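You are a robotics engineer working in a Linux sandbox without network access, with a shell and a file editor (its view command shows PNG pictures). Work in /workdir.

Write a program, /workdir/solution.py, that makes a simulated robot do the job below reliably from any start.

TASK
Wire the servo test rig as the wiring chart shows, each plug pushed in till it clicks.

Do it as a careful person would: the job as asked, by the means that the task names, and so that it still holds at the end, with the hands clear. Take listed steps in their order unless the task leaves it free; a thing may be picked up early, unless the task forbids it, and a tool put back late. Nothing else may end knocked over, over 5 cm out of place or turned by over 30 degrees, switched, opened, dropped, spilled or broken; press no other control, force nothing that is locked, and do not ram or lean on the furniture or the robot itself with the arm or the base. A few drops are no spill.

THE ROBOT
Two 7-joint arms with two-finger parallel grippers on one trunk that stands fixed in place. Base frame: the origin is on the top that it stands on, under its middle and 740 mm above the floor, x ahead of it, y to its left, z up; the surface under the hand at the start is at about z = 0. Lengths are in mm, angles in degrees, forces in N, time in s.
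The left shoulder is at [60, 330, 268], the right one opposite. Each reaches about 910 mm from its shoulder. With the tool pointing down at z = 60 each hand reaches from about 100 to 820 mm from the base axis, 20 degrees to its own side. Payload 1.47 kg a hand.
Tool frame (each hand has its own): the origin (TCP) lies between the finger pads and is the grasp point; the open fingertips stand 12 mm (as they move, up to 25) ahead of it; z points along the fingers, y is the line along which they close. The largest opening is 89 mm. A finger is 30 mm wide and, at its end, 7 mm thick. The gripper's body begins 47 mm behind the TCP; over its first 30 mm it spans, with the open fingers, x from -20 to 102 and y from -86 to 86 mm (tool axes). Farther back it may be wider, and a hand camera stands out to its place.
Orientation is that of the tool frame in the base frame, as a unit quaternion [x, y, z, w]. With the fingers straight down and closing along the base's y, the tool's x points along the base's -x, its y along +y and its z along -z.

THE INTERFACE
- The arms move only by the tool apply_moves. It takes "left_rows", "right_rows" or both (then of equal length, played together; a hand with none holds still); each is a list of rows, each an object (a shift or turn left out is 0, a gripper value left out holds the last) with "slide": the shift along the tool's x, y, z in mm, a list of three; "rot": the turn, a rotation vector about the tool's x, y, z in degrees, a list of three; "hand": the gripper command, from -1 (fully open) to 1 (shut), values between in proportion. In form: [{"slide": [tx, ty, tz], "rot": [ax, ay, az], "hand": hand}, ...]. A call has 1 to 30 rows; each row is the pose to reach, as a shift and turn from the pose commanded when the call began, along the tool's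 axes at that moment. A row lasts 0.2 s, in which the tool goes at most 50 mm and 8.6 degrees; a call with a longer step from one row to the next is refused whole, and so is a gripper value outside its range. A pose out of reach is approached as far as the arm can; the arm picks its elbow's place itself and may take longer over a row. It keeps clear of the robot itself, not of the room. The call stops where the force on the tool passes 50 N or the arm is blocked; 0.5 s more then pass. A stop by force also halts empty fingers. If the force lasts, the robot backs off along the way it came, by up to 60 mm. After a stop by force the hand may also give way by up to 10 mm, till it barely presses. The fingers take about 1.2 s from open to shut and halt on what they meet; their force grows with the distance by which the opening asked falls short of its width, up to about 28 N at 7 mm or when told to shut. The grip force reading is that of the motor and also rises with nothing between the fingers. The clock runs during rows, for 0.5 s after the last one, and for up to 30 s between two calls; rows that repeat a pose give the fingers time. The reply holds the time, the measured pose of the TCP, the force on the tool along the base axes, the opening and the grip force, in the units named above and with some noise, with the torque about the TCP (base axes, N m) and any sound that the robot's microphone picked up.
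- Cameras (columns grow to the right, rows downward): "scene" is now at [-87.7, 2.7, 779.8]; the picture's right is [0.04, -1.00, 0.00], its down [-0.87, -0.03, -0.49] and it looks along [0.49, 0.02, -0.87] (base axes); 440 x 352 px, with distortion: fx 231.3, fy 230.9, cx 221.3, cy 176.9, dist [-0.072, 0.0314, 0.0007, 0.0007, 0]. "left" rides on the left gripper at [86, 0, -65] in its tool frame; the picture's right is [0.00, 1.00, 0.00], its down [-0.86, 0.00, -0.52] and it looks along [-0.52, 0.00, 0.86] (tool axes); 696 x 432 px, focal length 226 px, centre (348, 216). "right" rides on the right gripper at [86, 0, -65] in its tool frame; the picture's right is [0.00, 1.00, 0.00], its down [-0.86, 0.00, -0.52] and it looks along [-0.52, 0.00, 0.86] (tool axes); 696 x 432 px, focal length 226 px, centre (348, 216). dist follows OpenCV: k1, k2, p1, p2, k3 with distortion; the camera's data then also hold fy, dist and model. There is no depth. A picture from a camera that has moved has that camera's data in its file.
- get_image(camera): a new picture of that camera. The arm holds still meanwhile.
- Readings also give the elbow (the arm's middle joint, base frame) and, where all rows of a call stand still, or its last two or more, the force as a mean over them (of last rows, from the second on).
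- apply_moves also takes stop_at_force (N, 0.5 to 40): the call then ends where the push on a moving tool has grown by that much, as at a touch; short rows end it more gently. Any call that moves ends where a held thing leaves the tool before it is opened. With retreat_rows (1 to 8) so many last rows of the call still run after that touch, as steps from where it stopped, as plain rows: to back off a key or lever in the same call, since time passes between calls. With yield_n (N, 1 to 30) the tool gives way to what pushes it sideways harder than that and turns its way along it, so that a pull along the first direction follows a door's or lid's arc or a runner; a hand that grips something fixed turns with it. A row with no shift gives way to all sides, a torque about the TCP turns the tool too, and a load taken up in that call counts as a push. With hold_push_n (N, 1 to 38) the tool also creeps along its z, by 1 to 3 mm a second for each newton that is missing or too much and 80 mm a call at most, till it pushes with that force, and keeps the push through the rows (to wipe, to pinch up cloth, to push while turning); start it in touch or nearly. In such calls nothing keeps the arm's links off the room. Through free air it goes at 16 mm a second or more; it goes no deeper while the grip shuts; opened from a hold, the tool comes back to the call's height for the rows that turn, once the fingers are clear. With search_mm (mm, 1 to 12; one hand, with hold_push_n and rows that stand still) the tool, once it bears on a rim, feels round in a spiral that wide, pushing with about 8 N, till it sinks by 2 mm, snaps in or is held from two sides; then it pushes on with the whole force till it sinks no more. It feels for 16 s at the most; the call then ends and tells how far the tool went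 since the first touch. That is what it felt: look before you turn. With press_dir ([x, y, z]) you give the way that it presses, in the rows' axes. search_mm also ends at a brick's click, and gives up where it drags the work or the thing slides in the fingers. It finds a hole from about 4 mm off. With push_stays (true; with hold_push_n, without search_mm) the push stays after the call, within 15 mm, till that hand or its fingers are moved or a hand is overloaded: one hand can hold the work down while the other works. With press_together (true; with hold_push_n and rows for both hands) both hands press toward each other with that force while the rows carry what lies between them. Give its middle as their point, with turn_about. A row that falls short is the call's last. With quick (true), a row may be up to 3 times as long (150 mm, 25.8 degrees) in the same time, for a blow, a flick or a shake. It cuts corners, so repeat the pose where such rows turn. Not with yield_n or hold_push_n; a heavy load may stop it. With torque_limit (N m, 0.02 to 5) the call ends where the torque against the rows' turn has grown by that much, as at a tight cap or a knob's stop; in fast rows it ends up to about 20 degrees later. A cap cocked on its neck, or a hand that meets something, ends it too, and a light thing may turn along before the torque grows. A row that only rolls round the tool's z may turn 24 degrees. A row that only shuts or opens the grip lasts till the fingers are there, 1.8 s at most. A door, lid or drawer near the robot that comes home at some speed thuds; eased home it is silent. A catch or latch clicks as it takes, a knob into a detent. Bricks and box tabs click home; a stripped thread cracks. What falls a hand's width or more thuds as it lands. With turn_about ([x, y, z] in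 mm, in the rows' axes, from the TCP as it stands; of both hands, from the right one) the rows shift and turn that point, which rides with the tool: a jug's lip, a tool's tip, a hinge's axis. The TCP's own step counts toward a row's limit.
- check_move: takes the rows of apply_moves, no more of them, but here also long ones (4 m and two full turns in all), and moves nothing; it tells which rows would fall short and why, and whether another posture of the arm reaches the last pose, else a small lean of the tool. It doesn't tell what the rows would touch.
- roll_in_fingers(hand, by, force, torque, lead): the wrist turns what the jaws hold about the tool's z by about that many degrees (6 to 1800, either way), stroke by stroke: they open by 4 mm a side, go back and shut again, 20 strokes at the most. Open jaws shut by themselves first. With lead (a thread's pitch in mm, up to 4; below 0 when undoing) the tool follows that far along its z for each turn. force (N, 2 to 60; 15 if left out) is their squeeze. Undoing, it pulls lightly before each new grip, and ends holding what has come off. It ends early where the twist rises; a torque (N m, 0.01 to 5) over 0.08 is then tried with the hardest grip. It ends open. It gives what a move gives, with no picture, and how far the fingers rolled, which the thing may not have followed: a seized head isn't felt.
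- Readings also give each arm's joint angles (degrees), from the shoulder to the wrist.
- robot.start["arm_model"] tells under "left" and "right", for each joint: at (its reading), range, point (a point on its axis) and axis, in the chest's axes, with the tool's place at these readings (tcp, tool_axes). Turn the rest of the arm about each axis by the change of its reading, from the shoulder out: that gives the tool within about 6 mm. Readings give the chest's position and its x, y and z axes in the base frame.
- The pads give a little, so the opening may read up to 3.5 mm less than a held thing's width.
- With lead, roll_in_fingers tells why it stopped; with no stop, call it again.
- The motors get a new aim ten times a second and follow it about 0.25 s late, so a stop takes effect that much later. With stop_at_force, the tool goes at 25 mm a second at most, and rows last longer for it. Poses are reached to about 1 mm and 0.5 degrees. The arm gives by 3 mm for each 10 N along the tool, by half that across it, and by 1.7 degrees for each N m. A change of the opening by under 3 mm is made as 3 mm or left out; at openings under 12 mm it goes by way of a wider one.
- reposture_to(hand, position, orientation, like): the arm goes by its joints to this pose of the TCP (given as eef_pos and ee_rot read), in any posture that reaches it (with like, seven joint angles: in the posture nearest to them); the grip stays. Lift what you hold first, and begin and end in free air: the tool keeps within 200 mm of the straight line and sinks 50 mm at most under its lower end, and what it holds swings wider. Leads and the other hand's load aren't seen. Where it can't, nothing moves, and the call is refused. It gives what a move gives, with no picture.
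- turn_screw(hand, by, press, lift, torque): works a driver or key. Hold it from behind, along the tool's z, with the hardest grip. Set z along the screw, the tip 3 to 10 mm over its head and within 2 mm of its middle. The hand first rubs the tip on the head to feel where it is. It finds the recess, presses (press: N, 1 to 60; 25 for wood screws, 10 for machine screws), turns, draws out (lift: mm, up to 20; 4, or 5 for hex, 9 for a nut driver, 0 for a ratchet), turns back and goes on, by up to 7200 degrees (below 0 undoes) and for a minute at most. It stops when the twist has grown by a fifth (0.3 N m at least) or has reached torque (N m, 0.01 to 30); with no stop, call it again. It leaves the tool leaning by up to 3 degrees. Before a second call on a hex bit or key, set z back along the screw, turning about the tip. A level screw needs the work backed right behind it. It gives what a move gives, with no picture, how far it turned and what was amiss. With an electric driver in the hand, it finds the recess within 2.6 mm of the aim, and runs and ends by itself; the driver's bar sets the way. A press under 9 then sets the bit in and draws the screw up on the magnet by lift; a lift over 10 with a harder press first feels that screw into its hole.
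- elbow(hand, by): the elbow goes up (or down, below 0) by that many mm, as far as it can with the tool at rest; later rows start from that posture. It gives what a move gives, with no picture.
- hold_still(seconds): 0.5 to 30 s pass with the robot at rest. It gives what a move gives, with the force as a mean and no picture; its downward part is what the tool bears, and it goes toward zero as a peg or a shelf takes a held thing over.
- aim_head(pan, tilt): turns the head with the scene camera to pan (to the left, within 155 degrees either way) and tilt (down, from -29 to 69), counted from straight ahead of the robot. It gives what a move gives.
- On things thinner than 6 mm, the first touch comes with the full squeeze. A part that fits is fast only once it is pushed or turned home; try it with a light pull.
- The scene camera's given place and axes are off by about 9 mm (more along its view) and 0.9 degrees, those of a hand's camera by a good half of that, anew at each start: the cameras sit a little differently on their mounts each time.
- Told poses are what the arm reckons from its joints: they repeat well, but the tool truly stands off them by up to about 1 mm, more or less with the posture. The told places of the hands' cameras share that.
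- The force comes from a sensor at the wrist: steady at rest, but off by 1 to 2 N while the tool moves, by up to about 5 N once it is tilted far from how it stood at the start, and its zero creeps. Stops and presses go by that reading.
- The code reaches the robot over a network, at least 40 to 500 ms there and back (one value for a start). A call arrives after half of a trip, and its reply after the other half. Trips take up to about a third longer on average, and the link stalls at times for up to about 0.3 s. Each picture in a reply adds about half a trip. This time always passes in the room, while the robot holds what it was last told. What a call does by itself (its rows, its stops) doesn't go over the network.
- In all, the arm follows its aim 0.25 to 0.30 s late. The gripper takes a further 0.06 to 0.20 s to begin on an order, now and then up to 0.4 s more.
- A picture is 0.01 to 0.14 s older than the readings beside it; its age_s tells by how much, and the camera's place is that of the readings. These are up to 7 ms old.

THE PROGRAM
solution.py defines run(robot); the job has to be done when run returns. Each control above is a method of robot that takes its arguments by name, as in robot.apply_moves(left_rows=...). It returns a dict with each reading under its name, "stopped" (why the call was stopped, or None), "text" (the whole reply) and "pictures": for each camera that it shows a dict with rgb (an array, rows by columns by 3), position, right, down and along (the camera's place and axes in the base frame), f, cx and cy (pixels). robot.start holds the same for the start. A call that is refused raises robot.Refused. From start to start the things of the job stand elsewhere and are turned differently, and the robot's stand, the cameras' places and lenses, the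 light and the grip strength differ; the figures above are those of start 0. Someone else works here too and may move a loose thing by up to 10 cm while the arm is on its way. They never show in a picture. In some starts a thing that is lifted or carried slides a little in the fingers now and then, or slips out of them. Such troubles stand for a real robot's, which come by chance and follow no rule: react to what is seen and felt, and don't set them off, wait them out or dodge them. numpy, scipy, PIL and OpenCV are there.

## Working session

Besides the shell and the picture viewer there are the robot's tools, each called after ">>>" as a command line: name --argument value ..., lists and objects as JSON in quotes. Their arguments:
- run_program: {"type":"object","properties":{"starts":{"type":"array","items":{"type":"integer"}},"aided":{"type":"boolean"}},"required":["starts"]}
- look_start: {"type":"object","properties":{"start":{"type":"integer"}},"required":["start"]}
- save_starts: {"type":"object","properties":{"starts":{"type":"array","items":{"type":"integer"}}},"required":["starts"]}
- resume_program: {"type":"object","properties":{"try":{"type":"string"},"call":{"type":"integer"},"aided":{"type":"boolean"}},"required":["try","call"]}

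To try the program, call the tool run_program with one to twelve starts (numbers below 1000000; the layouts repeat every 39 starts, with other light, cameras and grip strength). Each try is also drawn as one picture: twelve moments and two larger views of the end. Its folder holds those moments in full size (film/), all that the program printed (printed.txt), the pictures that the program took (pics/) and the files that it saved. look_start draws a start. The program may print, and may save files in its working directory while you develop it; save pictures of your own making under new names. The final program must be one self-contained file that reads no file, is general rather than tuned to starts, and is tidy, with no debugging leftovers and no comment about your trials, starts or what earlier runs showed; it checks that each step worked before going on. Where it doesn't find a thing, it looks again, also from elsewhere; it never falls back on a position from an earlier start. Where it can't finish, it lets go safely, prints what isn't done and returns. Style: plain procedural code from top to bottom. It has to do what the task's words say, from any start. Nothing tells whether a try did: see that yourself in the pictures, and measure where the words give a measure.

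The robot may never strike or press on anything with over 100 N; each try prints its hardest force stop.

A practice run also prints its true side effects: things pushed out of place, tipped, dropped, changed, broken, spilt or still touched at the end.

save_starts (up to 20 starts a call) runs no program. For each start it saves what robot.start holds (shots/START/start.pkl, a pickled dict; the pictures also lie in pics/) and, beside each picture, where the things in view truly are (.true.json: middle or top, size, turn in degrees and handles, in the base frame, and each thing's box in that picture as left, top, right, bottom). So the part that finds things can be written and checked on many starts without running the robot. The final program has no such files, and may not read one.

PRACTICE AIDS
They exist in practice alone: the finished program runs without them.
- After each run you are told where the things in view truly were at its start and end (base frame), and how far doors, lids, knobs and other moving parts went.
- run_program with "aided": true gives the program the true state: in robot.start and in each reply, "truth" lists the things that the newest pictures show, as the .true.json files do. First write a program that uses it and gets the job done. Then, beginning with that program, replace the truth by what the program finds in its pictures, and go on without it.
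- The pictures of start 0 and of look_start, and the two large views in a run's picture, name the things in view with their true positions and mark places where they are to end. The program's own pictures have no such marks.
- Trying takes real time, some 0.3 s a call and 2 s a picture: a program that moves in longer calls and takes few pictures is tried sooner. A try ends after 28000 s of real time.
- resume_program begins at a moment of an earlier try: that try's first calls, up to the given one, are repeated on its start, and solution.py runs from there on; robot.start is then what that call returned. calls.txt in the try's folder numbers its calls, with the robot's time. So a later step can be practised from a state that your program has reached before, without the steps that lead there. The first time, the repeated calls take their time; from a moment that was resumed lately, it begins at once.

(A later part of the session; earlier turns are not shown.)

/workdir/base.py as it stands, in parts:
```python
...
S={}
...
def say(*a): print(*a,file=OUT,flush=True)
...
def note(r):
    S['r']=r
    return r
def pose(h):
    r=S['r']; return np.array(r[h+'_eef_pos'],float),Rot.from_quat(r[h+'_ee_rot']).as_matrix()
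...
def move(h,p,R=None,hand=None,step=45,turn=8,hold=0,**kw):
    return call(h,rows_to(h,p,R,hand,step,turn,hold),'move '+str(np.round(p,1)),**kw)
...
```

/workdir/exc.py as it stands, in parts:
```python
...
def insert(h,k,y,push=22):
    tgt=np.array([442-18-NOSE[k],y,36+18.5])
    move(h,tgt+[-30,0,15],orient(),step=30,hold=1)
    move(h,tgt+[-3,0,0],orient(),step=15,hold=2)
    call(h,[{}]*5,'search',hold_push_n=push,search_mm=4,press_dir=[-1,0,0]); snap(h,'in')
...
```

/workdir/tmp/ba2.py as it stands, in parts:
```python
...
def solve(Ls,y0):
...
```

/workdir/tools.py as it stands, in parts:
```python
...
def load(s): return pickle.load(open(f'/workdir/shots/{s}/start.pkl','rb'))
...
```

View /workdir/tmp/b.png

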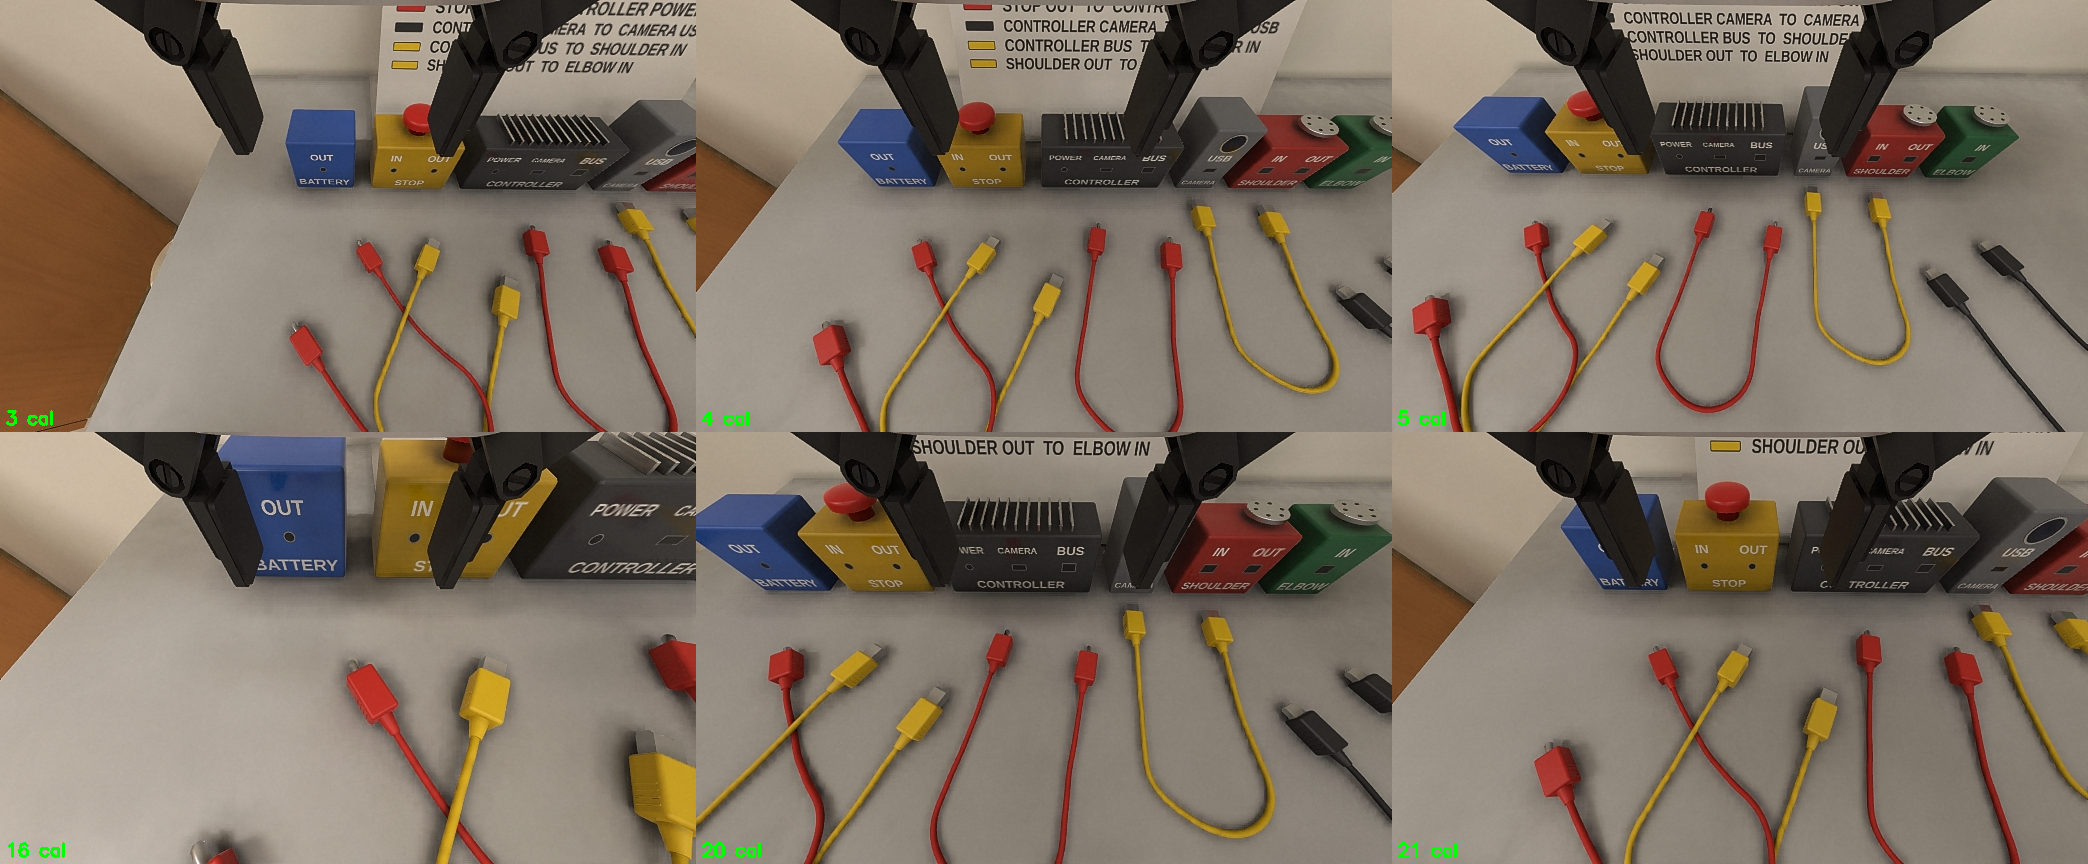

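View /workdir/tmp/a.png

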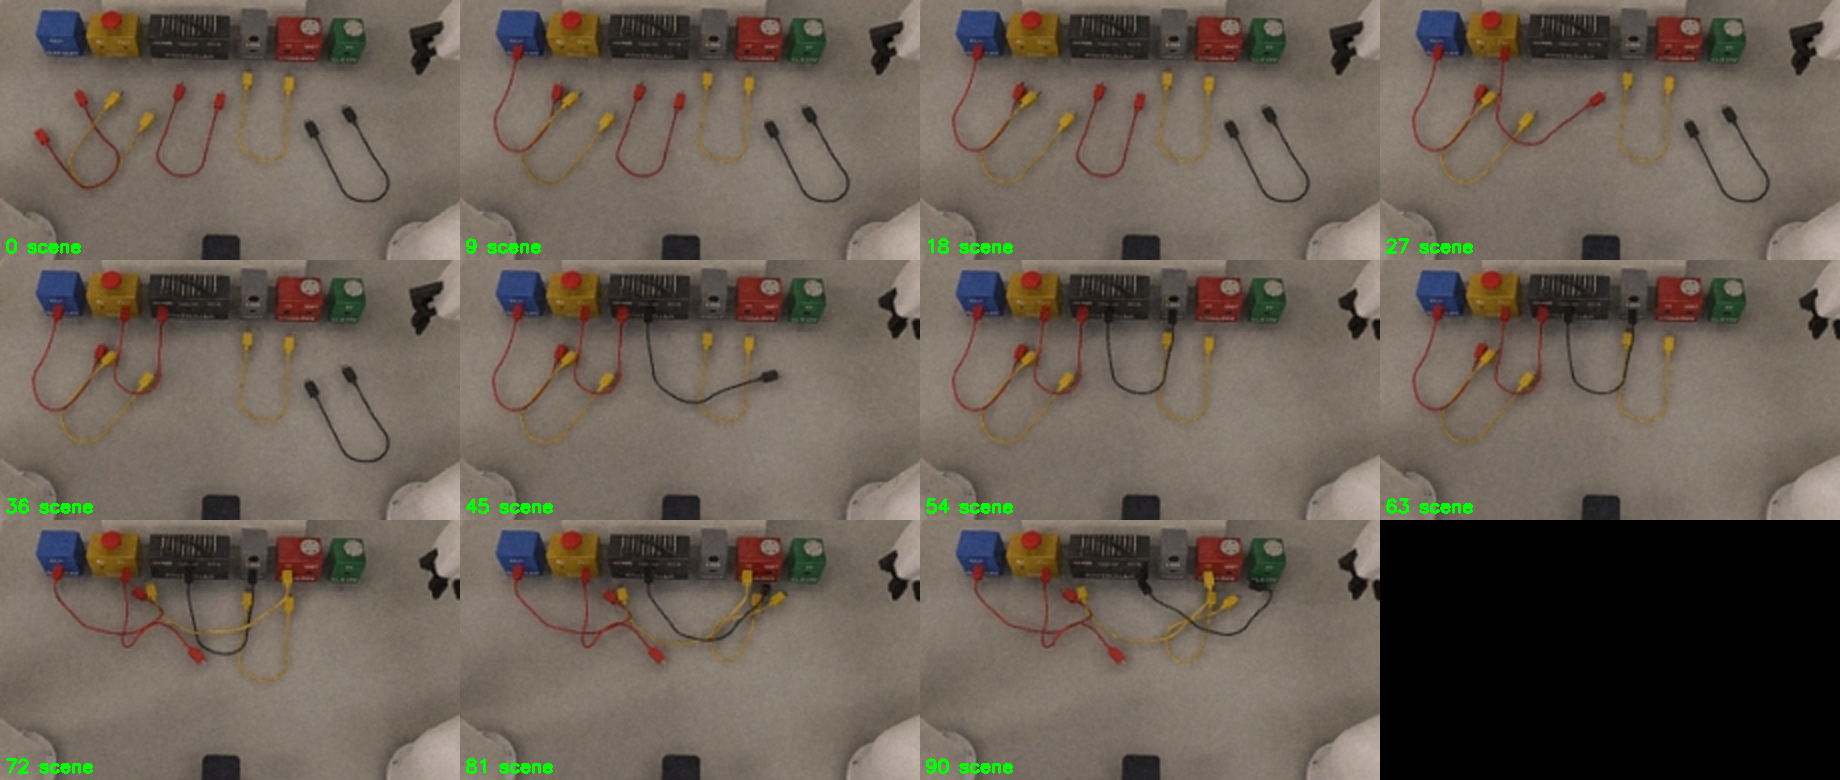

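```bash
cd /workdir; python3 - <<'E'
from tools import *
s=load(0)
import pprint; pprint.pprint(s['arm_model'],width=200)
print(s['text'])
for k in (1,2,3,4,5): 
    s=load(k); print(s['left_joint angles'],s['right_joint angles'],s['left_eef_pos'],s['right_eef_pos'],s['chest position'])
E
cat tmp/k.py; head -50 runs/007_start2/log.txt
```

```text
{'left': {'at': [78.44, -55.61, -42.81, 129.49, -34.34, 96.33, -133.3],
          'axis': [[0.0, 0.0, -1.0], [0.9797, 0.2004, 0.0], [0.1654, -0.8085, -0.5648], [0.6418, 0.5231, -0.5608], [-0.6831, 0.7223, -0.1079], [0.7266, 0.6871, 0.0], [0.0016, -0.0017, 1.0]],
          'point': [[60.0, 330.0, 0.0], [60.0, 330.0, 0.0], [11.5, 566.9, 165.5], [50.9, 552.7, 197.3], [311.8, 340.4, 297.9], [311.8, 340.4, 297.9], [363.9, 285.3, 200.7]],
          'range': [[-175.0, 175.0], [-116.0, 118.0], [-175.0, 175.0], [-3.0, 181.0], [-175.0, 175.0], [-95.0, 178.0], [-175.0, 175.0]],
          'slides': [False, False, False, False, False, False, False],
          'tcp': [363.7, 285.6, 50.9],
          'tool_axes': [[-1.0, -0.0017, 0.0016], [-0.0017, 1.0, 0.0017], [-0.0016, 0.0017, -1.0]]},
 'right': {'at': [47.9, -16.84, -10.2, 117.88, -2.98, 78.72, -141.3],
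           'axis': [[0.0, 0.0, 1.0], [-0.7419, 0.6705, 0.0], [-0.1942, -0.2149, 0.9571], [-0.6166, 0.7856, 0.0513], [0.7652, 0.6134, -0.1956], [-0.6254, 0.7803, 0.0003], [-0.0002, 0.0003, -1.0]],
           'point': [[60.0, -330.0, 0.0], [60.0, -330.0, 0.0], [3.1, -393.0, 280.5], [43.1, -362.5, 295.4], [319.6, -146.1, 304.4], [319.6, -146.1, 304.4], [378.9, -98.6, 207.4]],
           'range': [[-175.0, 175.0], [-116.0, 118.0], [-175.0, 175.0], [-3.0, 181.0], [-175.0, 175.0], [-95.0, 178.0], [-175.0, 175.0]],
           'slides': [False, False, False, False, False, False, False],
           'tcp': [378.8, -98.5, 57.6],
           'tool_axes': [[-1.0, -0.0002, 0.0002], [-0.0002, 1.0, 0.0003], [-0.0002, 0.0003, -1.0]]}}
time: 0.0
left_eef_pos: [363.6, 285.8, 319.0]
left_ee_rot: [-0.001, 1.0, 0.001, -0.001]
left_wrist_force: [0.0, 0.0, 0.0]
left_moment: [0.0, 0.0, 0.0]
left_gripper_width: 88.8
left_grip_force: 0.0
left_joint angles: [78.4, -55.6, -42.8, 129.5, -34.3, 96.3, -133.3]
left_elbow: [51.1, 552.9, 465.0]
right_eef_pos: [378.7, -98.5, 325.4]
right_ee_rot: [0.0, 1.0, 0.0, 0.0]
right_wrist_force: [0.0, 0.0, 0.0]
right_moment: [0.0, 0.0, 0.0]
right_gripper_width: 88.8
right_grip_force: 0.1
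right_joint angles: [47.9, -16.8, -10.2, 117.9, -3.0, 78.7, -141.3]
right_elbow: [43.0, -363.1, 563.0]
chest position: [-0.0, 0.3, 268.0]
chest axes: [[1.0, 0.0, 0.0], [0.0, 1.0, 0.0], [0.0, 0.0, 1.0]]
head pan, tilt: [2.1, 60.5]
[60.2, -23.8, -21.5, 114.2, -8.5, 88.2, -139.3] [94.9, -36.9, -54.6, 107.7, -29.4, 95.1, -136.3] [366.7, 137.8, 374.7] [439.4, -220.9, 371.2] [0.1, 0.4, 268.0]
[37.7, -22.4, -16.5, 128.1, -6.5, 73.5, -155.8] [61.6, -27.3, -24.0, 125.0, -10.9, 80.4, -138.2] [410.2, 214.9, 287.9] [362.6, -147.3, 321.3] [0.0, -0.1, 268.2]
[63.9, -23.9, -25.4, 125.7, -10.4, 76.3, -137.2] [57.7, -10.6, -28.1, 116.8, -5.2, 72.7, -148.5] [369.5, 128.0, 300.9] [443.2, -133.5, 289.5] [-0.1, -0.1, 268.0]
[-56.9, -27.9, 38.2, 124.4, 17.1, 78.7, 154.5] [25.7, 6.5, 12.7, 85.6, -1.4, 88.0, -141.6] [426.7, 390.6, 304.8] [462.1, -23.1, 371.8] [0.1, -0.1, 268.2]
[39.8, -13.3, -13.7, 118.5, -3.2, 74.3, -152.5] [82.3, -25.2, -50.4, 123.3, -19.9, 74.3, -139.7] [435.6, 158.1, 301.2] [428.7, -173.8, 278.3] [0.1, -0.1, 267.9]
import sys; sys.path.insert(0,'/workdir')
from tools import *
from scipy.spatial.transform import Rotation as Rot
for run,step in (('005_start3',2),('006_start0',5)):
  L=pickle.load(open(f'runs/{run}/log.pkl','rb'))
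  for l in [l for l in L if l['cam']!='scene'][::step]:
    h=l['cam']
    s=l['state']; R=Rot.from_quat(s[h+'_ee_rot']).as_matrix()
    print(h[0],np.round(s[h+'_eef_pos']).astype(int),int(np.degrees(np.arctan2(-R[1,0],-R[0,0]))),np.round(s[h+'_joint angles']).astype(int),np.round(s[h+'_elbow']).astype(int))
L=pickle.load(open(f'runs/005_start3/log.pkl','rb'))
p=[l for l in L if l['tag']=='open'][1]['pic']
A=rect(p,[700,100,0],[0,-1,0],[-1,0,0],1000,700)
p=[l for l in L if l['tag']=='clear'][0]['pic']
B=rect(p,[700,600,0],[0,-1,0],[-1,0,0],1500,900)
for im,y0 in ((A,100),(B,600)):
    for y in range(-900,700,100): cv2.line(im,(y0-y,0),(y0-y,900),(0,255,0)); cv2.putText(im,str(y),(y0-y,20),0,0.5,(255,0,0))
    for x in range(-100,700,100): cv2.line(im,(0,700-x),(1500,700-x),(0,255,0)); cv2.putText(im,str(x),(0,700-x),0,0.5,(255,0,0))
save('tmp/a.png',B)
move [300 400 220] left -> [300.0, 399.3, 219.6] F [0.2, 0.0, -0.3] M [-0.01, 0.02, 0.0] w 88.9 0.0 t 2.3  
move [ 300 -420  220] right -> [300.0, -420.0, 219.7] F [-0.2, -0.1, 0.2] M [0.01, -0.02, 0.0] w 88.9 0.1 t 5.0  
===== start 10 p(328,49,7|12,90) p(345,-29,7|12,90) b(393,177,7|0,90) b(392,97,7|0,90) c(355,-251,7|-2,90) c(351,-331,7|-2,90) p(381,330,7|-24,90) p(349,257,7|-24,90) b(389,-100,7|-1,90) b(389,-180,7|-1,90)
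move [260 300 230] left -> [282.8, 354.4, 225.7] F [0.5, 1.3, 0.3] M [-0.16, 0.08, -0.07] w 88.9 0.1 t 9.0  ['left hand out of reach, approached as far as the arm can: row 7 (row 7: joint 2, 7 at its end (1 is at the shoulder); short by 9.0 mm and 10.0 degrees)']
move [ 351.  -250.9  110. ] right -> [350.2, -251.1, 109.6] F [-0.1, 0.3, 0.3] M [-0.03, -0.02, 0.01] w 25.5 0.0 t 10.8  
move [ 351.  -250.9   25.5] right -> [352.2, -250.8, 26.1] F [0.1, 0.1, 0.3] M [-0.02, 0.01, 0.0] w 25.5 0.1 t 13.1  
shut right -> [352.2, -250.7, 26.2] F [0.0, 0.3, 0.3] M [-0.03, -0.01, 0.0] w 17.1 28.3 t 14.5  
move [ 351.  -270.9   80. ] right -> [351.2, -270.8, 80.3] F [0.2, -0.2, -0.3] M [0.03, 0.02, 0.0] w 17.1 27.7 t 16.0  
move [ 351.  -270.9  160. ] right -> [350.8, -270.2, 160.3] F [0.1, 0.1, -0.1] M [-0.01, 0.01, 0.0] w 16.7 27.8 t 19.4  
move [ 351.  -270.9  240. ] right -> [350.8, -270.9, 239.8] F [0.0, -0.1, -0.3] M [0.04, -0.01, -0.01] w 16.7 28.6 t 22.9  
move [ 351.  -270.9  320. ] right -> [351.1, -270.7, 319.9] F [0.1, -0.2, -0.4] M [0.03, 0.0, 0.0] w 16.7 27.9 t 26.4  
move [ 351.  -270.9  420. ] right -> [350.5, -271.0, 420.1] F [0.2, 0.0, -0.3] M [0.0, 0.01, 0.0] w 16.7 28.1 t 30.0  
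move [ 330 -120  420] right -> [329.8, -119.4, 420.1] F [-0.2, -0.8, 0.1] M [0.09, -0.04, 0.0] w 16.7 27.9 t 34.1  
move [ 260 -330  420] right -> [259.6, -329.9, 420.4] F [0.2, 0.2, -0.4] M [-0.04, 0.03, 0.0] w 16.7 27.6 t 40.3  
move [ 260 -330  340] right -> [260.1, -329.9, 340.0] F [0.2, -0.1, 0.0] M [0.01, 0.02, 0.01] w 16.7 27.8 t 42.4  
move [ 330 -230  220] right -> [330.2, -230.3, 219.2] F [0.4, -0.1, -0.3] M [0.02, 0.02, 0.0] w 16.7 28.3 t 47.7  
move [ 380 -101   90] right -> [380.2, -100.2, 90.7] F [0.0, -0.2, -0.2] M [0.03, 0.01, 0.01] w 16.7 27.9 t 53.0  
move [ 384.5 -101.    69.5] right -> [384.1, -101.2, 69.5] F [0.2, -0.3, 0.1] M [0.04, 0.04, 0.0] w 16.7 27.4 t 56.0  
move [ 411.5 -101.    54.5] right -> [411.7, -101.7, 54.4] F [0.0, -0.1, -0.2] M [0.01, 0.0, 0.0] w 16.7 27.5 t 57.9  
search right -> [426.4, -101.3, 56.0] F [-0.4, 0.3, 0.0] M [0.01, -0.01, -0.02] w 16.7 27.6 t 62.7 stopped in row 5 (right hand): it sank and bears again, or is held from two sides; the commanded pose is now the measured one ['the right tool went since the first touch: [7.1, -0.4, 0.7]', 'heard: snap', 'stopped in row 5 (right hand): it sank and bears again, or is held from two sides; the commanded pose is now the measured one']
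pull right -> [426.4, -101.3, 55.9] F [2.7, 0.6, -1.0] M [0.0, -0.02, -0.01] w 16.7 28.1 t 66.0  
pull right -> [426.3, -101.3, 55.9] F [4.8, 0.9, -2.1] M [0.01, -0.04, 0.01] w 16.7 28.1 t 67.4  
pull right -> [426.3, -101.4, 55.9] F [7.0, 1.3, -3.1] M [0.0, -0.04, 0.03] w 16.7 28.1 t 68.8  
pull right -> [425.3, -101.1, 55.7] F [9.5, 1.4, -4.5] M [0.04, -0.05, 0.03] w 16.7 28.2 t 70.3  
pull right -> [424.5, -101.1, 55.7] F [9.2, 1.2, -4.6] M [0.06, -0.08, 0.03] w 16.7 28.0 t 71.7  
pull right -> [423.8, -101.1, 55.8] F [9.3, 1.2, -4.5] M [0.05, -0.06, 0.03] w 16.7 28.1 t 73.2  
pull right -> [417.7, -101.0, 56.0] F [-0.5, 0.0, 1.0] M [0.04, 0.05, 0.01] w 16.7 28.0 t 74.6  ['heard: pop']
pull right -> [416.8, -101.2, 56.0] F [0.4, -0.3, -0.2] M [0.04, 0.07, 0.0] w 16.7 28.2 t 76.0  
pull right -> [415.7, -101.1, 55.6] F [0.4, -0.2, -0.3] M [0.04, 0.07, 0.0] w 16.7 27.8 t 77.5  
pull right -> [414.3, -101.5, 56.1] F [0.3, -0.2, 0.1] M [0.03, 0.04, 0.0] w 16.7 28.1 t 78.9  
pull right -> [413.4, -101.1, 55.9] F [0.4, -0.1, -0.1] M [0.01, 0.07, 0.0] w 16.7 28.2 t 80.4  
pull right -> [412.5, -101.4, 55.9] F [0.1, -0.2, -0.2] M [0.03, 0.03, 0.0] w 16.7 27.4 t 81.8  
move [ 384.5 -101.    69.5] right -> [384.5, -100.7, 70.0] F [0.5, -0.1, -0.4] M [0.02, 0.08, 0.0] w 16.7 27.6 t 83.2  
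move [ 411.5 -101.    54.5] right -> [411.2, -101.5, 54.3] F [0.2, 0.0, 0.0] M [0.0, 0.04, 0.0] w 16.7 27.8 t 85.1  
search right -> [426.1, -101.4, 56.2] F [-1.3, -1.0, -0.4] M [0.05, -0.04, -0.04] w 16.7 27.4 t 93.8 stopped in row 5 (right hand): it sank and bears again, or is held from two sides; the commanded pose is now the measured one ['the right tool went since the first touch: [6.7, -0.2, 1.3]', 'heard: snap', 'stopped in row 5 (right hand): it sank and bears again, or is held from two sides; the commanded pose is now the measured one']
open right -> [426.0, -101.4, 56.2] F [-0.5, -0.1, 0.0] M [0.04, -0.01, -0.01] w 25.8 0.1 t 97.0  
move [ 423.  -101.4  126.2] right -> [422.3, -101.9, 126.4] F [0.3, 0.1, -0.1] M [-0.03, 0.07, 0.0] w 25.8 0.0 t 98.3  
move [ 300 -420  220] right -> [300.6, -419.0, 220.3] F [0.3, 0.1, 0.1] M [-0.01, 0.05, 0.01] w 25.8 0.1 t 100.7  
move [300 400 220] left -> [300.2, 399.9, 220.6] F [0.1, 0.3, 0.4] M [-0.04, 0.0, 0.0] w 88.9 0.2 t 102.7  
===== laid 10 p(328,49,7|12,90) p(345,-29,7|12,90) b(393,177,7|0,90) b(392,97,7|0,90) c(427,-101,37|1,86) c(241,-299,7|269,90) p(381,330,7|-24,90) p(349,257,7|-24,90) b(389,-100,7|-1,90) b(389,-180,7|-1,90)
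move [242.5 137.  110. ] left -> [242.0, 137.0, 109.7] F [0.2, -0.2, -0.1] M [0.03, 0.02, 0.0] w 20.1 0.1 t 107.9  
move [242.5 137.   25. ] left -> [241.9, 137.0, 27.7] F [-1.8, 3.6, 10.8] M [0.04, 0.2, -0.04] w 20.5 1.2 t 110.1  
shut left -> [240.1, 136.6, 27.4] F [-4.6, 0.1, 8.6] M [-0.06, 0.13, -0.02] w 1.5 27.9 t 113.5  
move [132.5  97.   30. ] left -> [134.9, 96.5, 27.7] F [0.4, 0.4, 0.7] M [-0.04, 0.0, 0.0] w 1.5 27.8 t 117.8  
===== dragged 10 p(328,49,7|12,90) p(345,-29,7|12,90) b(277,178,7|14,90) b(294,76,7|10,90) c(427,-101,37|1,86) c(241,-299,7|269,90) p(381,330,7|-24,90) p(349,257,7|-24,90) b(389,-100,7|-1,90) b(389,-180,7|-1,90)
move [ 230 -200  200] right -> [266.2, -310.5, 210.8] F [0.2, -0.2, 0.1] M [0.04, 0.04, 0.02] w 25.8 0.1 t 121.8  ['right hand out of reach, approached as far as the arm can: row 7 (row 7: joint 2, 7 at its end (1 is at the shoulder); short by 11.0 mm and 5.0 degrees)']
move [182.5  97.  100. ] left -> [183.2, 97.4, 99.9] F [-0.2, 0.2, -0.4] M [-0.03, -0.01, 0.0] w 1.5 28.1 t 123.8  
move [182.5  97.  170. ] left -> [182.9, 96.7, 170.1] F [-0.1, 0.2, -0.4] M [-0.02, -0.03, 0.01] w 1.1 27.3 t 127.5  
move [182.5  97.  240. ] left -> [181.5, 97.1, 239.9] F [0.3, 0.4, -0.8] M [-0.06, 0.05, 0.0] w 1.1 27.9 t 131.1  
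move [300 120 240] left -> [300.5, 119.9, 239.6] F [0.1, 0.4, -0.6] M [-0.06, 0.0, -0.01] w 1.1 27.8 t 135.5  
```

```bash
cd /workdir; cat > tmp/ik.py <<'E'
import sys; sys.path.insert(0,'/workdir')
from tools import *
from scipy.spatial.transform import Rotation as Rot
import time
st=load(0)
DOWN=np.diag([-1.,1.,-1.])
def spin(a,t):
    K=np.array([[0,-a[2],a[1]],[a[2],0,-a[0]],[-a[1],a[0],0]])
    return np.eye(3)+np.sin(t)*K+(1-np.cos(t))*K@K
def orient(yaw=0,pitch=0): return spin([0,0,1],np.radians(yaw))@spin([0,1,0],-np.radians(pitch))@DOWN
def fk(h,q):
    m=st['arm_model'][h]; R=np.eye(3); t=np.array(st['chest position'],float); ax=[];pt=[]
    for a,p,d in zip(np.array(m['axis']),np.array(m['point']),np.radians(q-np.array(m['at']))):
        a=a/np.linalg.norm(a)
        ax.append(R@a); pt.append(R@p+t); S=spin(a,d); t=t+R@(p-S@p); R=R@S
    return R@m['tcp']+t,R@np.array(m['tool_axes']).T,np.array(ax),np.array(pt)
def ik(h,p,R,q,n=40):
    lim=np.array(st['arm_model'][h]['range']); q=np.array(q,float)
    for i in range(n):
        tp,tR,ax,pt=fk(h,q)
        e=np.r_[(p-tp)/300,Rot.from_matrix(R@tR.T).as_rotvec()]
        J=np.vstack([np.cross(ax,tp-pt).T/300,ax.T])
        Ji=J.T@np.linalg.inv(J@J.T+1e-3*np.eye(6))
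        g=-np.exp((q-lim[:,1])/10)+np.exp((lim[:,0]-q)/10); g[2]-=q[2]/600; g[4]-=q[4]/600
        g=np.clip(g,-0.3,0.3)*(i<n-6)
        d=Ji@e+(np.eye(7)-Ji@J)@g
        d*=min(1,0.4/abs(d).max()); q=q+np.degrees(d)
    return q,(min((q-lim[:,0]).min(),(lim[:,1]-q).min()) if np.linalg.norm(e)<0.01 else -99)
if __name__=='__main__':
    for k in (1,2,4):
        s=load(k)
        for h in ('left','right'):
            p,R,_,_=fk(h,np.array(s[h+'_joint angles'])); print(p.round(1),s[h+'_eef_pos'],Rot.from_matrix(R.T@Rot.from_quat(s[h+'_ee_rot']).as_matrix()).as_rotvec(degrees=True).round(1))
    t=time.time()
    for z,yaw in ((25,0),(25,40),(25,-90),(170,0),(240,-90),(25,90)):
        print('z',z,'yaw',yaw)
        for x in (425,350,250,150):
            row=[]
            for y in range(400,-701,-100):
                az=np.degrees(np.arctan2(y+330,x-60))
                q,m=ik('right',np.array([x,y,z]),orient(yaw),[az+30,10,-30,70,0,60,(az-yaw+60)%360-240])
                row.append('%4d(%4d,%4d)'%(m,q[0],q[2]))
            print(x,' '.join(row))
    print(time.time()-t)
E
python3 tmp/ik.py
```

```text
[366.7 138.4 374.3] [366.7, 137.8, 374.7] [ 0.  -0.1 -0.1]
[ 439.1 -220.7  371.3] [439.4, -220.9, 371.2] [-0. -0. -0.]
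[410.3 215.  288.3] [410.2, 214.9, 287.9] [-0.   0.1 -0. ]
[ 362.5 -146.9  321.7] [362.6, -147.3, 321.3] [0. 0. 0.]
[426.8 391.8 305. ] [426.7, 390.6, 304.8] [0.1 0.1 0. ]
[462.  -22.8 372.5] [462.1, -23.1, 371.8] [ 0.1  0.  -0. ]
z 25 yaw 0
425  -99(  63,   0)   24(  59,   0)   49(  56,  -1)   43(  50,  -1)   37(  41,   0)   29(  27,   4)   18(   4,  14)    2( -10,  14)  -12( -28,  17)  -19( -58,  31)  -19( -80,  42)  -24( -87,  44)
350  -99(  68,  -1)   58(  66,  -1)   54(  63,  -2)   49(  58,  -3)   42(  52,  -3)   31(  43,  -4)   19(  36, -12)   13(  50, -49)   -8(  31, -48)  -35( -26,  -4)  -38( -73,  28)  -33( -95,  43)
250  -99(  75,  -1)   67(  74,  -2)   63(  73,  -3)   52(  71,  -5)   33(  68,  -8)   17(  58,  -9)    4(  42, -11)   -2(  22, -27)    2(  17, -60)  -10(  15, -72)  -59( -46,  -8)   40( -55,  -7)
150  -99(  83,   0)   71(  83,  -2)   68(  84,  -4)   45(  84,  -6)   25(  83,  -8)    7(  74,  -7)  -10(  56,  -4)  -99(  16, -41)  -99( -41, -41)   -3( -60,  -4)   14( -64,  -7)   33( -67,  -8)
z 25 yaw 40
425  -99(  63,   0)   16(  58,   7)   20(  41,  19)   19(  26,  26)   16(   6,  36)    5(  -9,  39)  -18(  -6,  24)  -37( -10,  14)  -52( -28,  17)   37( -16,  -7)   48( -29,  -6)   64( -40,  -4)
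350  -99(  68,   0)   24(  59,  10)   24(  49,  14)   22(  36,  20)   17(  16,  31)   -3(  21,  16)  -19(  44, -20)  -22(  59, -59)  -48(  31, -48)   24( -21,  -8)   36( -34,  -8)   52( -45,  -6)
250  -99(  75,   0)   31(  69,   5)   29(  63,   7)   26(  55,  10)   18(  46,  12)   12(  85, -38)    6(  69, -49)   -1(  42, -58)   -1( -17,  -4)    8( -35,  -7)   23( -46,  -8)   40( -55,  -7)
150  -99(  82,   0)   37(  80,   1)   36(  78,   1)   33(  77,   0)   25(  81,  -6)    7(  79, -14)  -10(  59, -20)  -99(  17, -48)  -99( -41, -22)   -3( -59,  -5)   14( -64,  -8)   33( -67,  -8)
z 25 yaw -90
425  -99(  63,   0)   25(  59,   0)   70(  57,  -2)   75(  53,  -4)   57(  47,  -5)   43(  39,  -6)   34(  28,  -8)   30(  13,  -8)   31(  -1,  -8)   37( -17,  -7)   46( -32,  -4)   39( -45,   0)
350  -99(  68,  -1)   58(  66,  -1)   77(  64,  -3)   63(  60,  -4)   45(  55,  -6)   31(  47,  -8)   20(  32,  -8)   15(  13,  -8)   17(  -5,  -8)   24( -21,  -8)   36( -37,  -5)   33( -53,   1)
250  -99(  75,  -1)   67(  74,  -2)   74(  73,  -4)   52(  72,  -6)   33(  69,  -8)   17(  58,  -8)    3(  39,  -7)   -3(  11,  -5)   -1( -16,  -6)    8( -34,  -9)   23( -46,  -8)   25( -71,   8)
150  -99(  83,   0)   71(  83,  -2)   68(  84,  -4)   45(  84,  -6)   25(  83,  -8)    7(  74,  -7)  -10(  56,  -4)  -99(  16, -37)  -99( -41, -23)   -3( -56, -12)   14( -49, -24)   13( -98,  20)
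z 170 yaw 0
425  -99(  64,  -3)  -99(  59,   0)   49(  56,  -1)   43(  52,  -2)   36(  46,  -4)   27(  41,  -8)   19(  41, -21)   16(  55, -48)   15(  61, -65)  -23(  14, -38)  -41( -31,  -5)  -46( -65,  21)
350  -99(  68,   0)   49(  65,  -1)   55(  63,  -3)   50(  60,  -5)   43(  56,  -7)   36(  48, -10)   27(  41, -17)   21(  41, -34)   19(  47, -54)   10(  48, -65)  -38(   3, -45)  -56( -54,   2)
250  -99(  75,  -1)   67(  74,  -2)   64(  74,  -4)   58(  72,  -6)   40(  67,  -7)   25(  58,  -8)   15(  46, -11)   11(  38, -26)   16(  37, -46)   10(  37, -56)  -12(  24, -64)   47( -55,  -7)
150  -99(  83,  -1)   75(  83,  -2)   74(  85,  -5)   51(  85,  -7)   33(  82,  -7)   17(  76,  -7)    7(  64,  -8)    3(  35, -10)    1(  28, -33)   10( -55,  -6)   23( -64,  -6)   40( -68,  -7)
z 240 yaw -90
425  -99(  64,  -6)  -99(  60,  -1)   66(  56,  -2)   88(  53,  -4)   70(  48,  -6)   57(  39,  -7)   49(  27,  -7)   45(  13,  -7)   46(  -2,  -7)   52( -16,  -7)   48( -29,  -7)   39( -41,  -4)
350  -99(  69,  -6)  -99(  65,   0)   82(  63,  -3)   76(  61,  -5)   59(  56,  -7)   46(  46,  -7)   37(  32,  -7)   33(  14,  -7)   34(  -4,  -7)   40( -21,  -7)   44( -33,  -8)   33( -45,  -6)
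250  -99(  76,  -4)   59(  74,  -2)   88(  74,  -4)   65(  72,  -6)   48(  68,  -7)   34(  59,  -7)   26(  44,  -7)   22(  20,  -8)   23(  -8,  -8)   29( -30,  -8)   35( -41, -11)   24( -48, -13)
150  -99(  84,  -2)   70(  83,  -2)   81(  84,  -5)   59(  85,  -6)   41(  83,  -7)   27(  78,  -7)   19(  68,  -8)   16(  33,  -6)   17( -21,  -7)   22( -43, -13)   27( -46, -20)   18( -41, -31)
z 25 yaw 90
425  -99(  63,   0)  -33(  57,  10)  -20(  29,  37)  -20(  12,  43)  -27(  -1,  44)  -44(  -9,  39)   34(  28,  -8)   30(  14,  -8)   31(  -1,  -8)   37( -16,  -7)   48( -29,  -6)   64( -40,  -4)
350  -99(  67,   1)  -17(  49,  30)  -11(  29,  40)  -13(  13,  44)  -26(   5,  41)  -53(  21,  16)   20(  32,  -8)   15(  13,  -8)   17(  -5,  -8)   24( -21,  -8)   36( -34,  -8)   52( -45,  -6)
250  -99(  73,   7)   -4(  49,  35)    0(  32,  43)   -5(  22,  43)  -29(  37,  21)  -34(  95, -48)  -23(  83, -66)   -3(  11,  -5)   -1( -17,  -6)    8( -35,  -7)   23( -46,  -8)   40( -55,  -7)
150  -99(  80,   8)    6(  54,  38)   11(  39,  44)    3(  35,  41)  -20(  74,   0)   10( 122, -69)  -13(  72, -50)  -99(  16, -36)  -99( -41, -22)   -3( -59,  -5)   14( -64,  -8)   33( -67,  -8)
2.7415084838867188
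```

```bash
cd /workdir; cat > mot.py <<'E'
import numpy as np, cv2, pickle, time
from scipy.spatial.transform import Rotation

robot = None
state = {}
HANDS = ("left", "right")
SIDE = {"left": 1, "right": -1}


def spin(axis, degrees):
    x, y, z = np.asarray(axis, float) / np.linalg.norm(axis)
    k = np.array([[0, -z, y], [z, 0, -x], [-y, x, 0]])
    a = np.radians(degrees)
    return np.eye(3) + np.sin(a) * k + (1 - np.cos(a)) * k @ k


def orient(yaw=0.0, pitch=0.0, roll=0.0):
    return spin([0, 0, 1], yaw) @ spin([0, 1, 0], -pitch) @ spin([1, 0, 0], roll) @ np.diag([-1.0, 1.0, -1.0])


def toward(yaw):
    return np.array([np.cos(np.radians(yaw)), np.sin(np.radians(yaw))])


def wrap(angle):
    return (angle + 180) % 360 - 180


def forward_kinematics(hand, joints):
    model = robot.start["arm_model"][hand]
    turn, shift = np.eye(3), np.array(robot.start["chest position"], float)
    axes, points = [], []
    for axis, point, angle in zip(model["axis"], np.array(model["point"]), joints - np.array(model["at"])):
        axes.append(turn @ axis)
        points.append(turn @ point + shift)
        step = spin(axis, angle)
        shift = shift + turn @ (point - step @ point)
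        turn = turn @ step
    return turn @ model["tcp"] + shift, turn @ np.array(model["tool_axes"]).T, np.array(axes), np.array(points)


def posture(hand, position, yaw, pitch=0.0):
    model = robot.start["arm_model"][hand]
    low, high = np.array(model["range"]).T
    position, rotation = np.asarray(position, float), orient(yaw, pitch)
    reach = position - model["point"][0]
    bearing = -SIDE[hand] * np.degrees(np.arctan2(reach[1], reach[0]))
    joints = np.array([bearing, 10, 0, 70, 0, 60, bearing + SIDE[hand] * yaw - 180])
    free = [0, 1, 3, 4, 5, 6]
    best = (-99.0, joints)
    middle = None
    for swing in (0, -20, -40, -60, 20, 40):
        joints = (middle if swing == 20 else joints).copy()
        joints[2] = swing
        for _ in range(20):
            tcp, axes_now, axes, points = forward_kinematics(hand, joints)
            error = np.r_[(position - tcp) / 300, Rotation.from_matrix(rotation @ axes_now.T).as_rotvec()]
            if np.linalg.norm(error) < 0.003:
                room = min((joints - low).min(), (high - joints).min(), 25) - abs(swing) / 8
                best = max(best, (room, joints.copy()), key=lambda b: b[0])
                break
            jacobian = np.vstack([np.cross(axes, tcp - points).T / 300, axes.T])[:, free]
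            change = np.linalg.solve(jacobian.T @ jacobian + 1e-3 * np.eye(6), jacobian.T @ error)
            joints[free] += np.degrees(change * min(1, 0.4 / abs(change).max()))
        middle = joints if swing == 0 else middle
    return best
E
cat > tmp/ik2.py <<'E'
import sys; sys.path.insert(0,'/workdir')
from tools import *
import mot; from mot import *
class R: start=load(0)
mot.robot=R
t=time.time()
for h,sg in (('right',1),):
  for z,yaw in ((25,0),(25,30),(25,-60),(170,0),(200,0)):
        print(h,'z',z,'yaw',yaw, list(range(300,-701,-100)))
        for x in (425,350,250,200,150):
            row=[]
            for y in range(300,-701,-100):
                m,q=posture(h,[x,sg*y,z],sg*yaw)
                row.append('%4d(%4d,%3d)'%(m,q[0],q[2]))
            print(x,' '.join(row))
print(time.time()-t)
print(posture('left',[400,300,25],20),posture('right',[400,-300,25],-20))
E
python3 tmp/ik2.py
```

```text
right z 25 yaw 0 [300, 200, 100, 0, -100, -200, -300, -400, -500, -600, -700]
425  -99(  59,  0)   25(  55,  0)   25(  49,  0)   25(  42,  0)   25(  32,  0)   20( -22, 40)    3( -37, 40)  -10( -53, 40)  -19( -67, 40)  -26( -77, 40)  -32( -83, 40)
350   25(  65,  0)   25(  61,  0)   25(  55,  0)   25(  48,  0)   25(  38,  0)   19(  24,  0)    9(  59,-60)  -12(  41,-60)  -35( -30,  0)  -38( -85, 40)  -40( -92, 40)
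250   25(  73,  0)   25(  70,  0)   25(  66,  0)   25(  60,  0)   17(  50,  0)    3(  34,  0)   -3(   8,  0)   -4(  17,-60)  -26(   6,-60)  -59( -54,  0)  -56(-105, 40)
200   25(  77,  0)   25(  75,  0)   25(  71,  0)   25(  66,  0)   11(  58,  0)   -3(  42,  0)  -14(  11,  0)  -14(  -4,-60)  -28(  -8,-60)  -63(  -6,-60)  -65(-111, 40)
150   25(  81,  0)   25(  80,  0)   25(  78,  0)   25(  74,  0)    7(  68,  0)  -10(  55,  0)  -99(  18,  0)  -99( -37,  0)  -39( -26,-60)  -64( -18,-60)  -74(-118, 40)
right z 25 yaw 30 [300, 200, 100, 0, -100, -200, -300, -400, -500, -600, -700]
425  -99(  59,  0)   22(  40, 20)   22(  31, 20)   20(   2, 40)   10(  -9, 40)   -7( -22, 40)  -26( -37, 40)  -40( -53, 40)  -49( -67, 40)  -56( -77, 40)  -62( -83, 40)
350   25(  65,  0)   25(  61,  0)   22(  36, 20)   20(   6, 40)    7(  -3, 40)  -10(  24,  0)  -19(  59,-60)  -42(  41,-60)  -65( -30,  0)  -68( -85, 40)  -70( -92, 40)
250   25(  73,  0)   25(  70,  0)   25(  66,  0)   25(  60,  0)   15(  50,  0)    1(  48,-20)   -6(  30,-40)  -27(  17,-60)  -56(   6,-60)  -89( -54,  0)  -86(-105, 40)
200   25(  77,  0)   25(  75,  0)   25(  71,  0)   25(  66,  0)   11(  58,  0)   -3(  42,  0)  -17(  13,-20)  -38(  -4,-60)  -58(  -8,-60)  -93(  -6,-60)  -95(-111, 40)
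150   25(  81,  0)   25(  80,  0)   25(  78,  0)   25(  74,  0)    7(  68,  0)  -10(  55,  0)  -99(  18,  0)  -99( -37,  0)  -69( -26,-60)  -94( -18,-60)  -99( -76,  0)
right z 25 yaw -60 [300, 200, 100, 0, -100, -200, -300, -400, -500, -600, -700]
425  -99(  59,  0)   25(  55,  0)   25(  49,  0)   25(  42,  0)   25(  32,  0)   25(  19,  0)   25(   4,  0)   25( -10,  0)   25( -25,  0)   22( -57, 20)   20( -83, 40)
350   25(  65,  0)   25(  61,  0)   25(  55,  0)   25(  48,  0)   25(  38,  0)   20(  24,  0)   15(   5,  0)   17( -13,  0)   24( -30,  0)   20( -85, 40)   19( -92, 40)
250   25(  73,  0)   25(  70,  0)   25(  66,  0)   25(  60,  0)   16(  50,  0)    3(  34,  0)   -3(   8,  0)   -1( -20,  0)    8( -41,  0)    0( -54,  0)    3(-105, 40)
200   25(  77,  0)   25(  75,  0)   25(  71,  0)   25(  66,  0)   11(  58,  0)   -3(  42,  0)  -14(  11,  0)  -11( -26,  0)    2( -50,  0)   -3(  -6,-60)   -5(-111, 40)
150   25(  81,  0)   25(  80,  0)   25(  78,  0)   25(  74,  0)    7(  68,  0)  -10(  55,  0)  -99(  18,  0)  -99( -37,  0)   -5( -52,-20)   -4( -18,-60)  -14(-118, 40)
right z 170 yaw 0 [300, 200, 100, 0, -100, -200, -300, -400, -500, -600, -700]
425  -99(  59,  0)   25(  55,  0)   25(  49,  0)   25(  42,  0)   25(  32,  0)   19(  60,-40)   17(  68,-60)    0(  53,-60)  -23(  37,-60)  -41( -36,  0)  -46( -82, 40)
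350   25(  65,  0)   25(  61,  0)   25(  55,  0)   25(  48,  0)   25(  38,  0)   22(  44,-20)   20(  48,-40)   17(  59,-60)   -8(  36,-60)  -38(  19,-60)  -56( -51,  0)
250   25(  73,  0)   25(  70,  0)   25(  66,  0)   25(  60,  0)   25(  50,  0)   15(  34,  0)    8(  56,-40)    7(  26,-40)  -22(   1,-40)  -30(  12,-60)  -65(  -1,-60)
200   25(  77,  0)   25(  75,  0)   25(  71,  0)   25(  66,  0)   21(  58,  0)   10(  42,  0)    5(  11,  0)    6(  30,-40)  -26(  -5,-40)  -30(   8,-60)  -65(  -6,-60)
150   25(  81,  0)   25(  80,  0)   25(  78,  0)   25(  74,  0)   17(  68,  0)    6(  55,  0)    3(  18,  0)  -18(  -9,-20)  -32( -14,-40)  -56( -29,-40)  -67( -12,-60)
right z 200 yaw 0 [300, 200, 100, 0, -100, -200, -300, -400, -500, -600, -700]
425  -99(  59,  0)   25(  55,  0)   25(  49,  0)   25(  42,  0)   25(  32,  0)   20(  62,-40)   17(  73,-60)    5(  57,-60)  -19(  39,-60)  -41( -36,  0)  -48( -82, 40)
350   25(  65,  0)   25(  61,  0)   25(  55,  0)   25(  48,  0)   25(  38,  0)   22(  45,-20)   20(  51,-40)    1(  32,-40)    0(  44,-60)  -35(  22,-60)  -56( -51,  0)
250   25(  73,  0)   25(  70,  0)   25(  66,  0)   25(  60,  0)   25(  50,  0)   19(  34,  0)   14(  68,-40)   14(  36,-40)  -19(   6,-40)  -22(  22,-60)  -61(   0,-60)
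200   25(  77,  0)   25(  75,  0)   25(  71,  0)   25(  66,  0)   25(  58,  0)   15(  42,  0)    9(  41,-20)  -10(   1,-20)  -20(   2,-40)  -47( -17,-40)  -61(  -3,-60)
150   25(  81,  0)   25(  80,  0)   25(  78,  0)   25(  74,  0)   21(  68,  0)   12(  55,  0)    8(  18,  0)  -11(   0,-20)  -24(  -2,-40)  -53( -25,-40)  -63(  -9,-60)
2.199488878250122
(np.float64(20.09098828185421), array([ 5.10163564e+00,  2.04193438e+00,  0.00000000e+00,  1.55548069e+02,
        1.03805316e-02,  2.24053813e+01, -1.54909012e+02])) (np.float64(19.996538043545627), array([ 4.98352912e+00,  2.04019407e+00,  0.00000000e+00,  1.55537559e+02,
       -1.45056754e-02,  2.24170762e+01, -1.55003462e+02]))
```

```bash
cd /workdir; cat > ex5.py <<'E'
def run(robot):
    S['robot']=robot; note(robot.start)
    move('left',[300,450,250],orient(20),hold=2)
    h='right'; first=True
    for x in (425,340,270):
      for y in (-520,-400,-330,-230,-100):
        az=np.degrees(np.arctan2(y+330,x-60)); 
        for br in (1,-1):
            yaw=az-40*br
            try:
                t0=S['r']['time']
                r=note(robot.reposture_to(hand=h,position=[x,y,200],orientation=Rot.from_matrix(orient(yaw)).as_quat().tolist(),like=[az,-10,0,130,0,60,-140*br]))
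            except robot.Refused as e:
                say('refused',x,y,br,e); continue
            say(x,y,br,'dist %d'%np.hypot(x-60,y+330),'dt %.1f'%(r['time']-t0),r[h+'_eef_pos'],r[h+'_joint angles'],r['stopped'])
            for z in (25,55):
                p0,R0=pose(h); rows=[]
                for k in range(0,29):
                    d=R0.T@(np.array([x,y,z])-p0); w=Rot.from_matrix(R0.T@orient(yaw+br*k*4)).as_rotvec(degrees=True)
                    rows.append({'slide':d.tolist(),'rot':w.tolist()})
                c=robot.check_move(right_rows=rows)
                if first: say(c); first=False
                say('    z',z,c['text'][:260].replace('\n',' | '))
E
cat base.py ex5.py > solution.py
```

```text
(no output)
```

>>> run_program --starts '[2]' --aided true

```text
start 2: the program ran to its end; ended at 210 s after 91 calls; force stops 0; side effects: none; picture: runs/008_start2/film.png
truly, at the start (base frame, mm): power lead middle [240.0, -11.0, 3.0]; power plug middle [328.0, 49.0, 7.0], turned -78.0 degrees; power plug middle [345.0, -29.0, 7.0], turned -78.0 degrees; bus lead middle [292.0, 137.0, 3.0]; bus plug middle [393.0, 177.0, 7.0], turned -90.0 degrees; bus plug middle [392.0, 97.0, 7.0], turned -90.0 degrees; camera lead middle [254.0, -287.0, 3.0]; camera plug middle [355.0, -251.0, 7.0], turned -92.0 degrees; camera plug middle [351.0, -331.0, 7.0], turned -92.0 degrees; power lead middle [274.0, 333.0, 3.0]; power plug middle [381.0, 330.0, 7.0], turned -114.0 degrees; power plug middle [349.0, 257.0, 7.0], turned -114.0 degrees; bus lead middle [288.0, -140.0, 3.0]; bus plug middle [389.0, -100.0, 7.0], turned -91.0 degrees; bus plug middle [389.0, -180.0, 7.0], turned -91.0 degrees; wiring chart middle [625.0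, 0.0, 133.0], turned -90.0 degrees
truly, at the end (base frame, mm): power lead middle [240.0, -11.0, 3.0]; power plug middle [328.0, 49.0, 7.0], turned -78.0 degrees; power plug middle [345.0, -29.0, 7.0], turned -78.0 degrees; bus lead middle [292.0, 137.0, 3.0]; bus plug middle [393.0, 177.0, 7.0], turned -90.0 degrees; bus plug middle [392.0, 97.0, 7.0], turned -90.0 degrees; camera lead middle [254.0, -287.0, 3.0]; camera plug middle [355.0, -251.0, 7.0], turned -92.0 degrees; camera plug middle [351.0, -331.0, 7.0], turned -92.0 degrees; power lead middle [274.0, 333.0, 3.0]; power plug middle [381.0, 330.0, 7.0], turned -114.0 degrees; power plug middle [349.0, 257.0, 7.0], turned -114.0 degrees; bus lead middle [288.0, -140.0, 3.0]; bus plug middle [389.0, -100.0, 7.0], turned -91.0 degrees; bus plug middle [389.0, -180.0, 7.0], turned -91.0 degrees; wiring chart middle [625.0, 0.0, 133.0], turned -90.0 degrees
```

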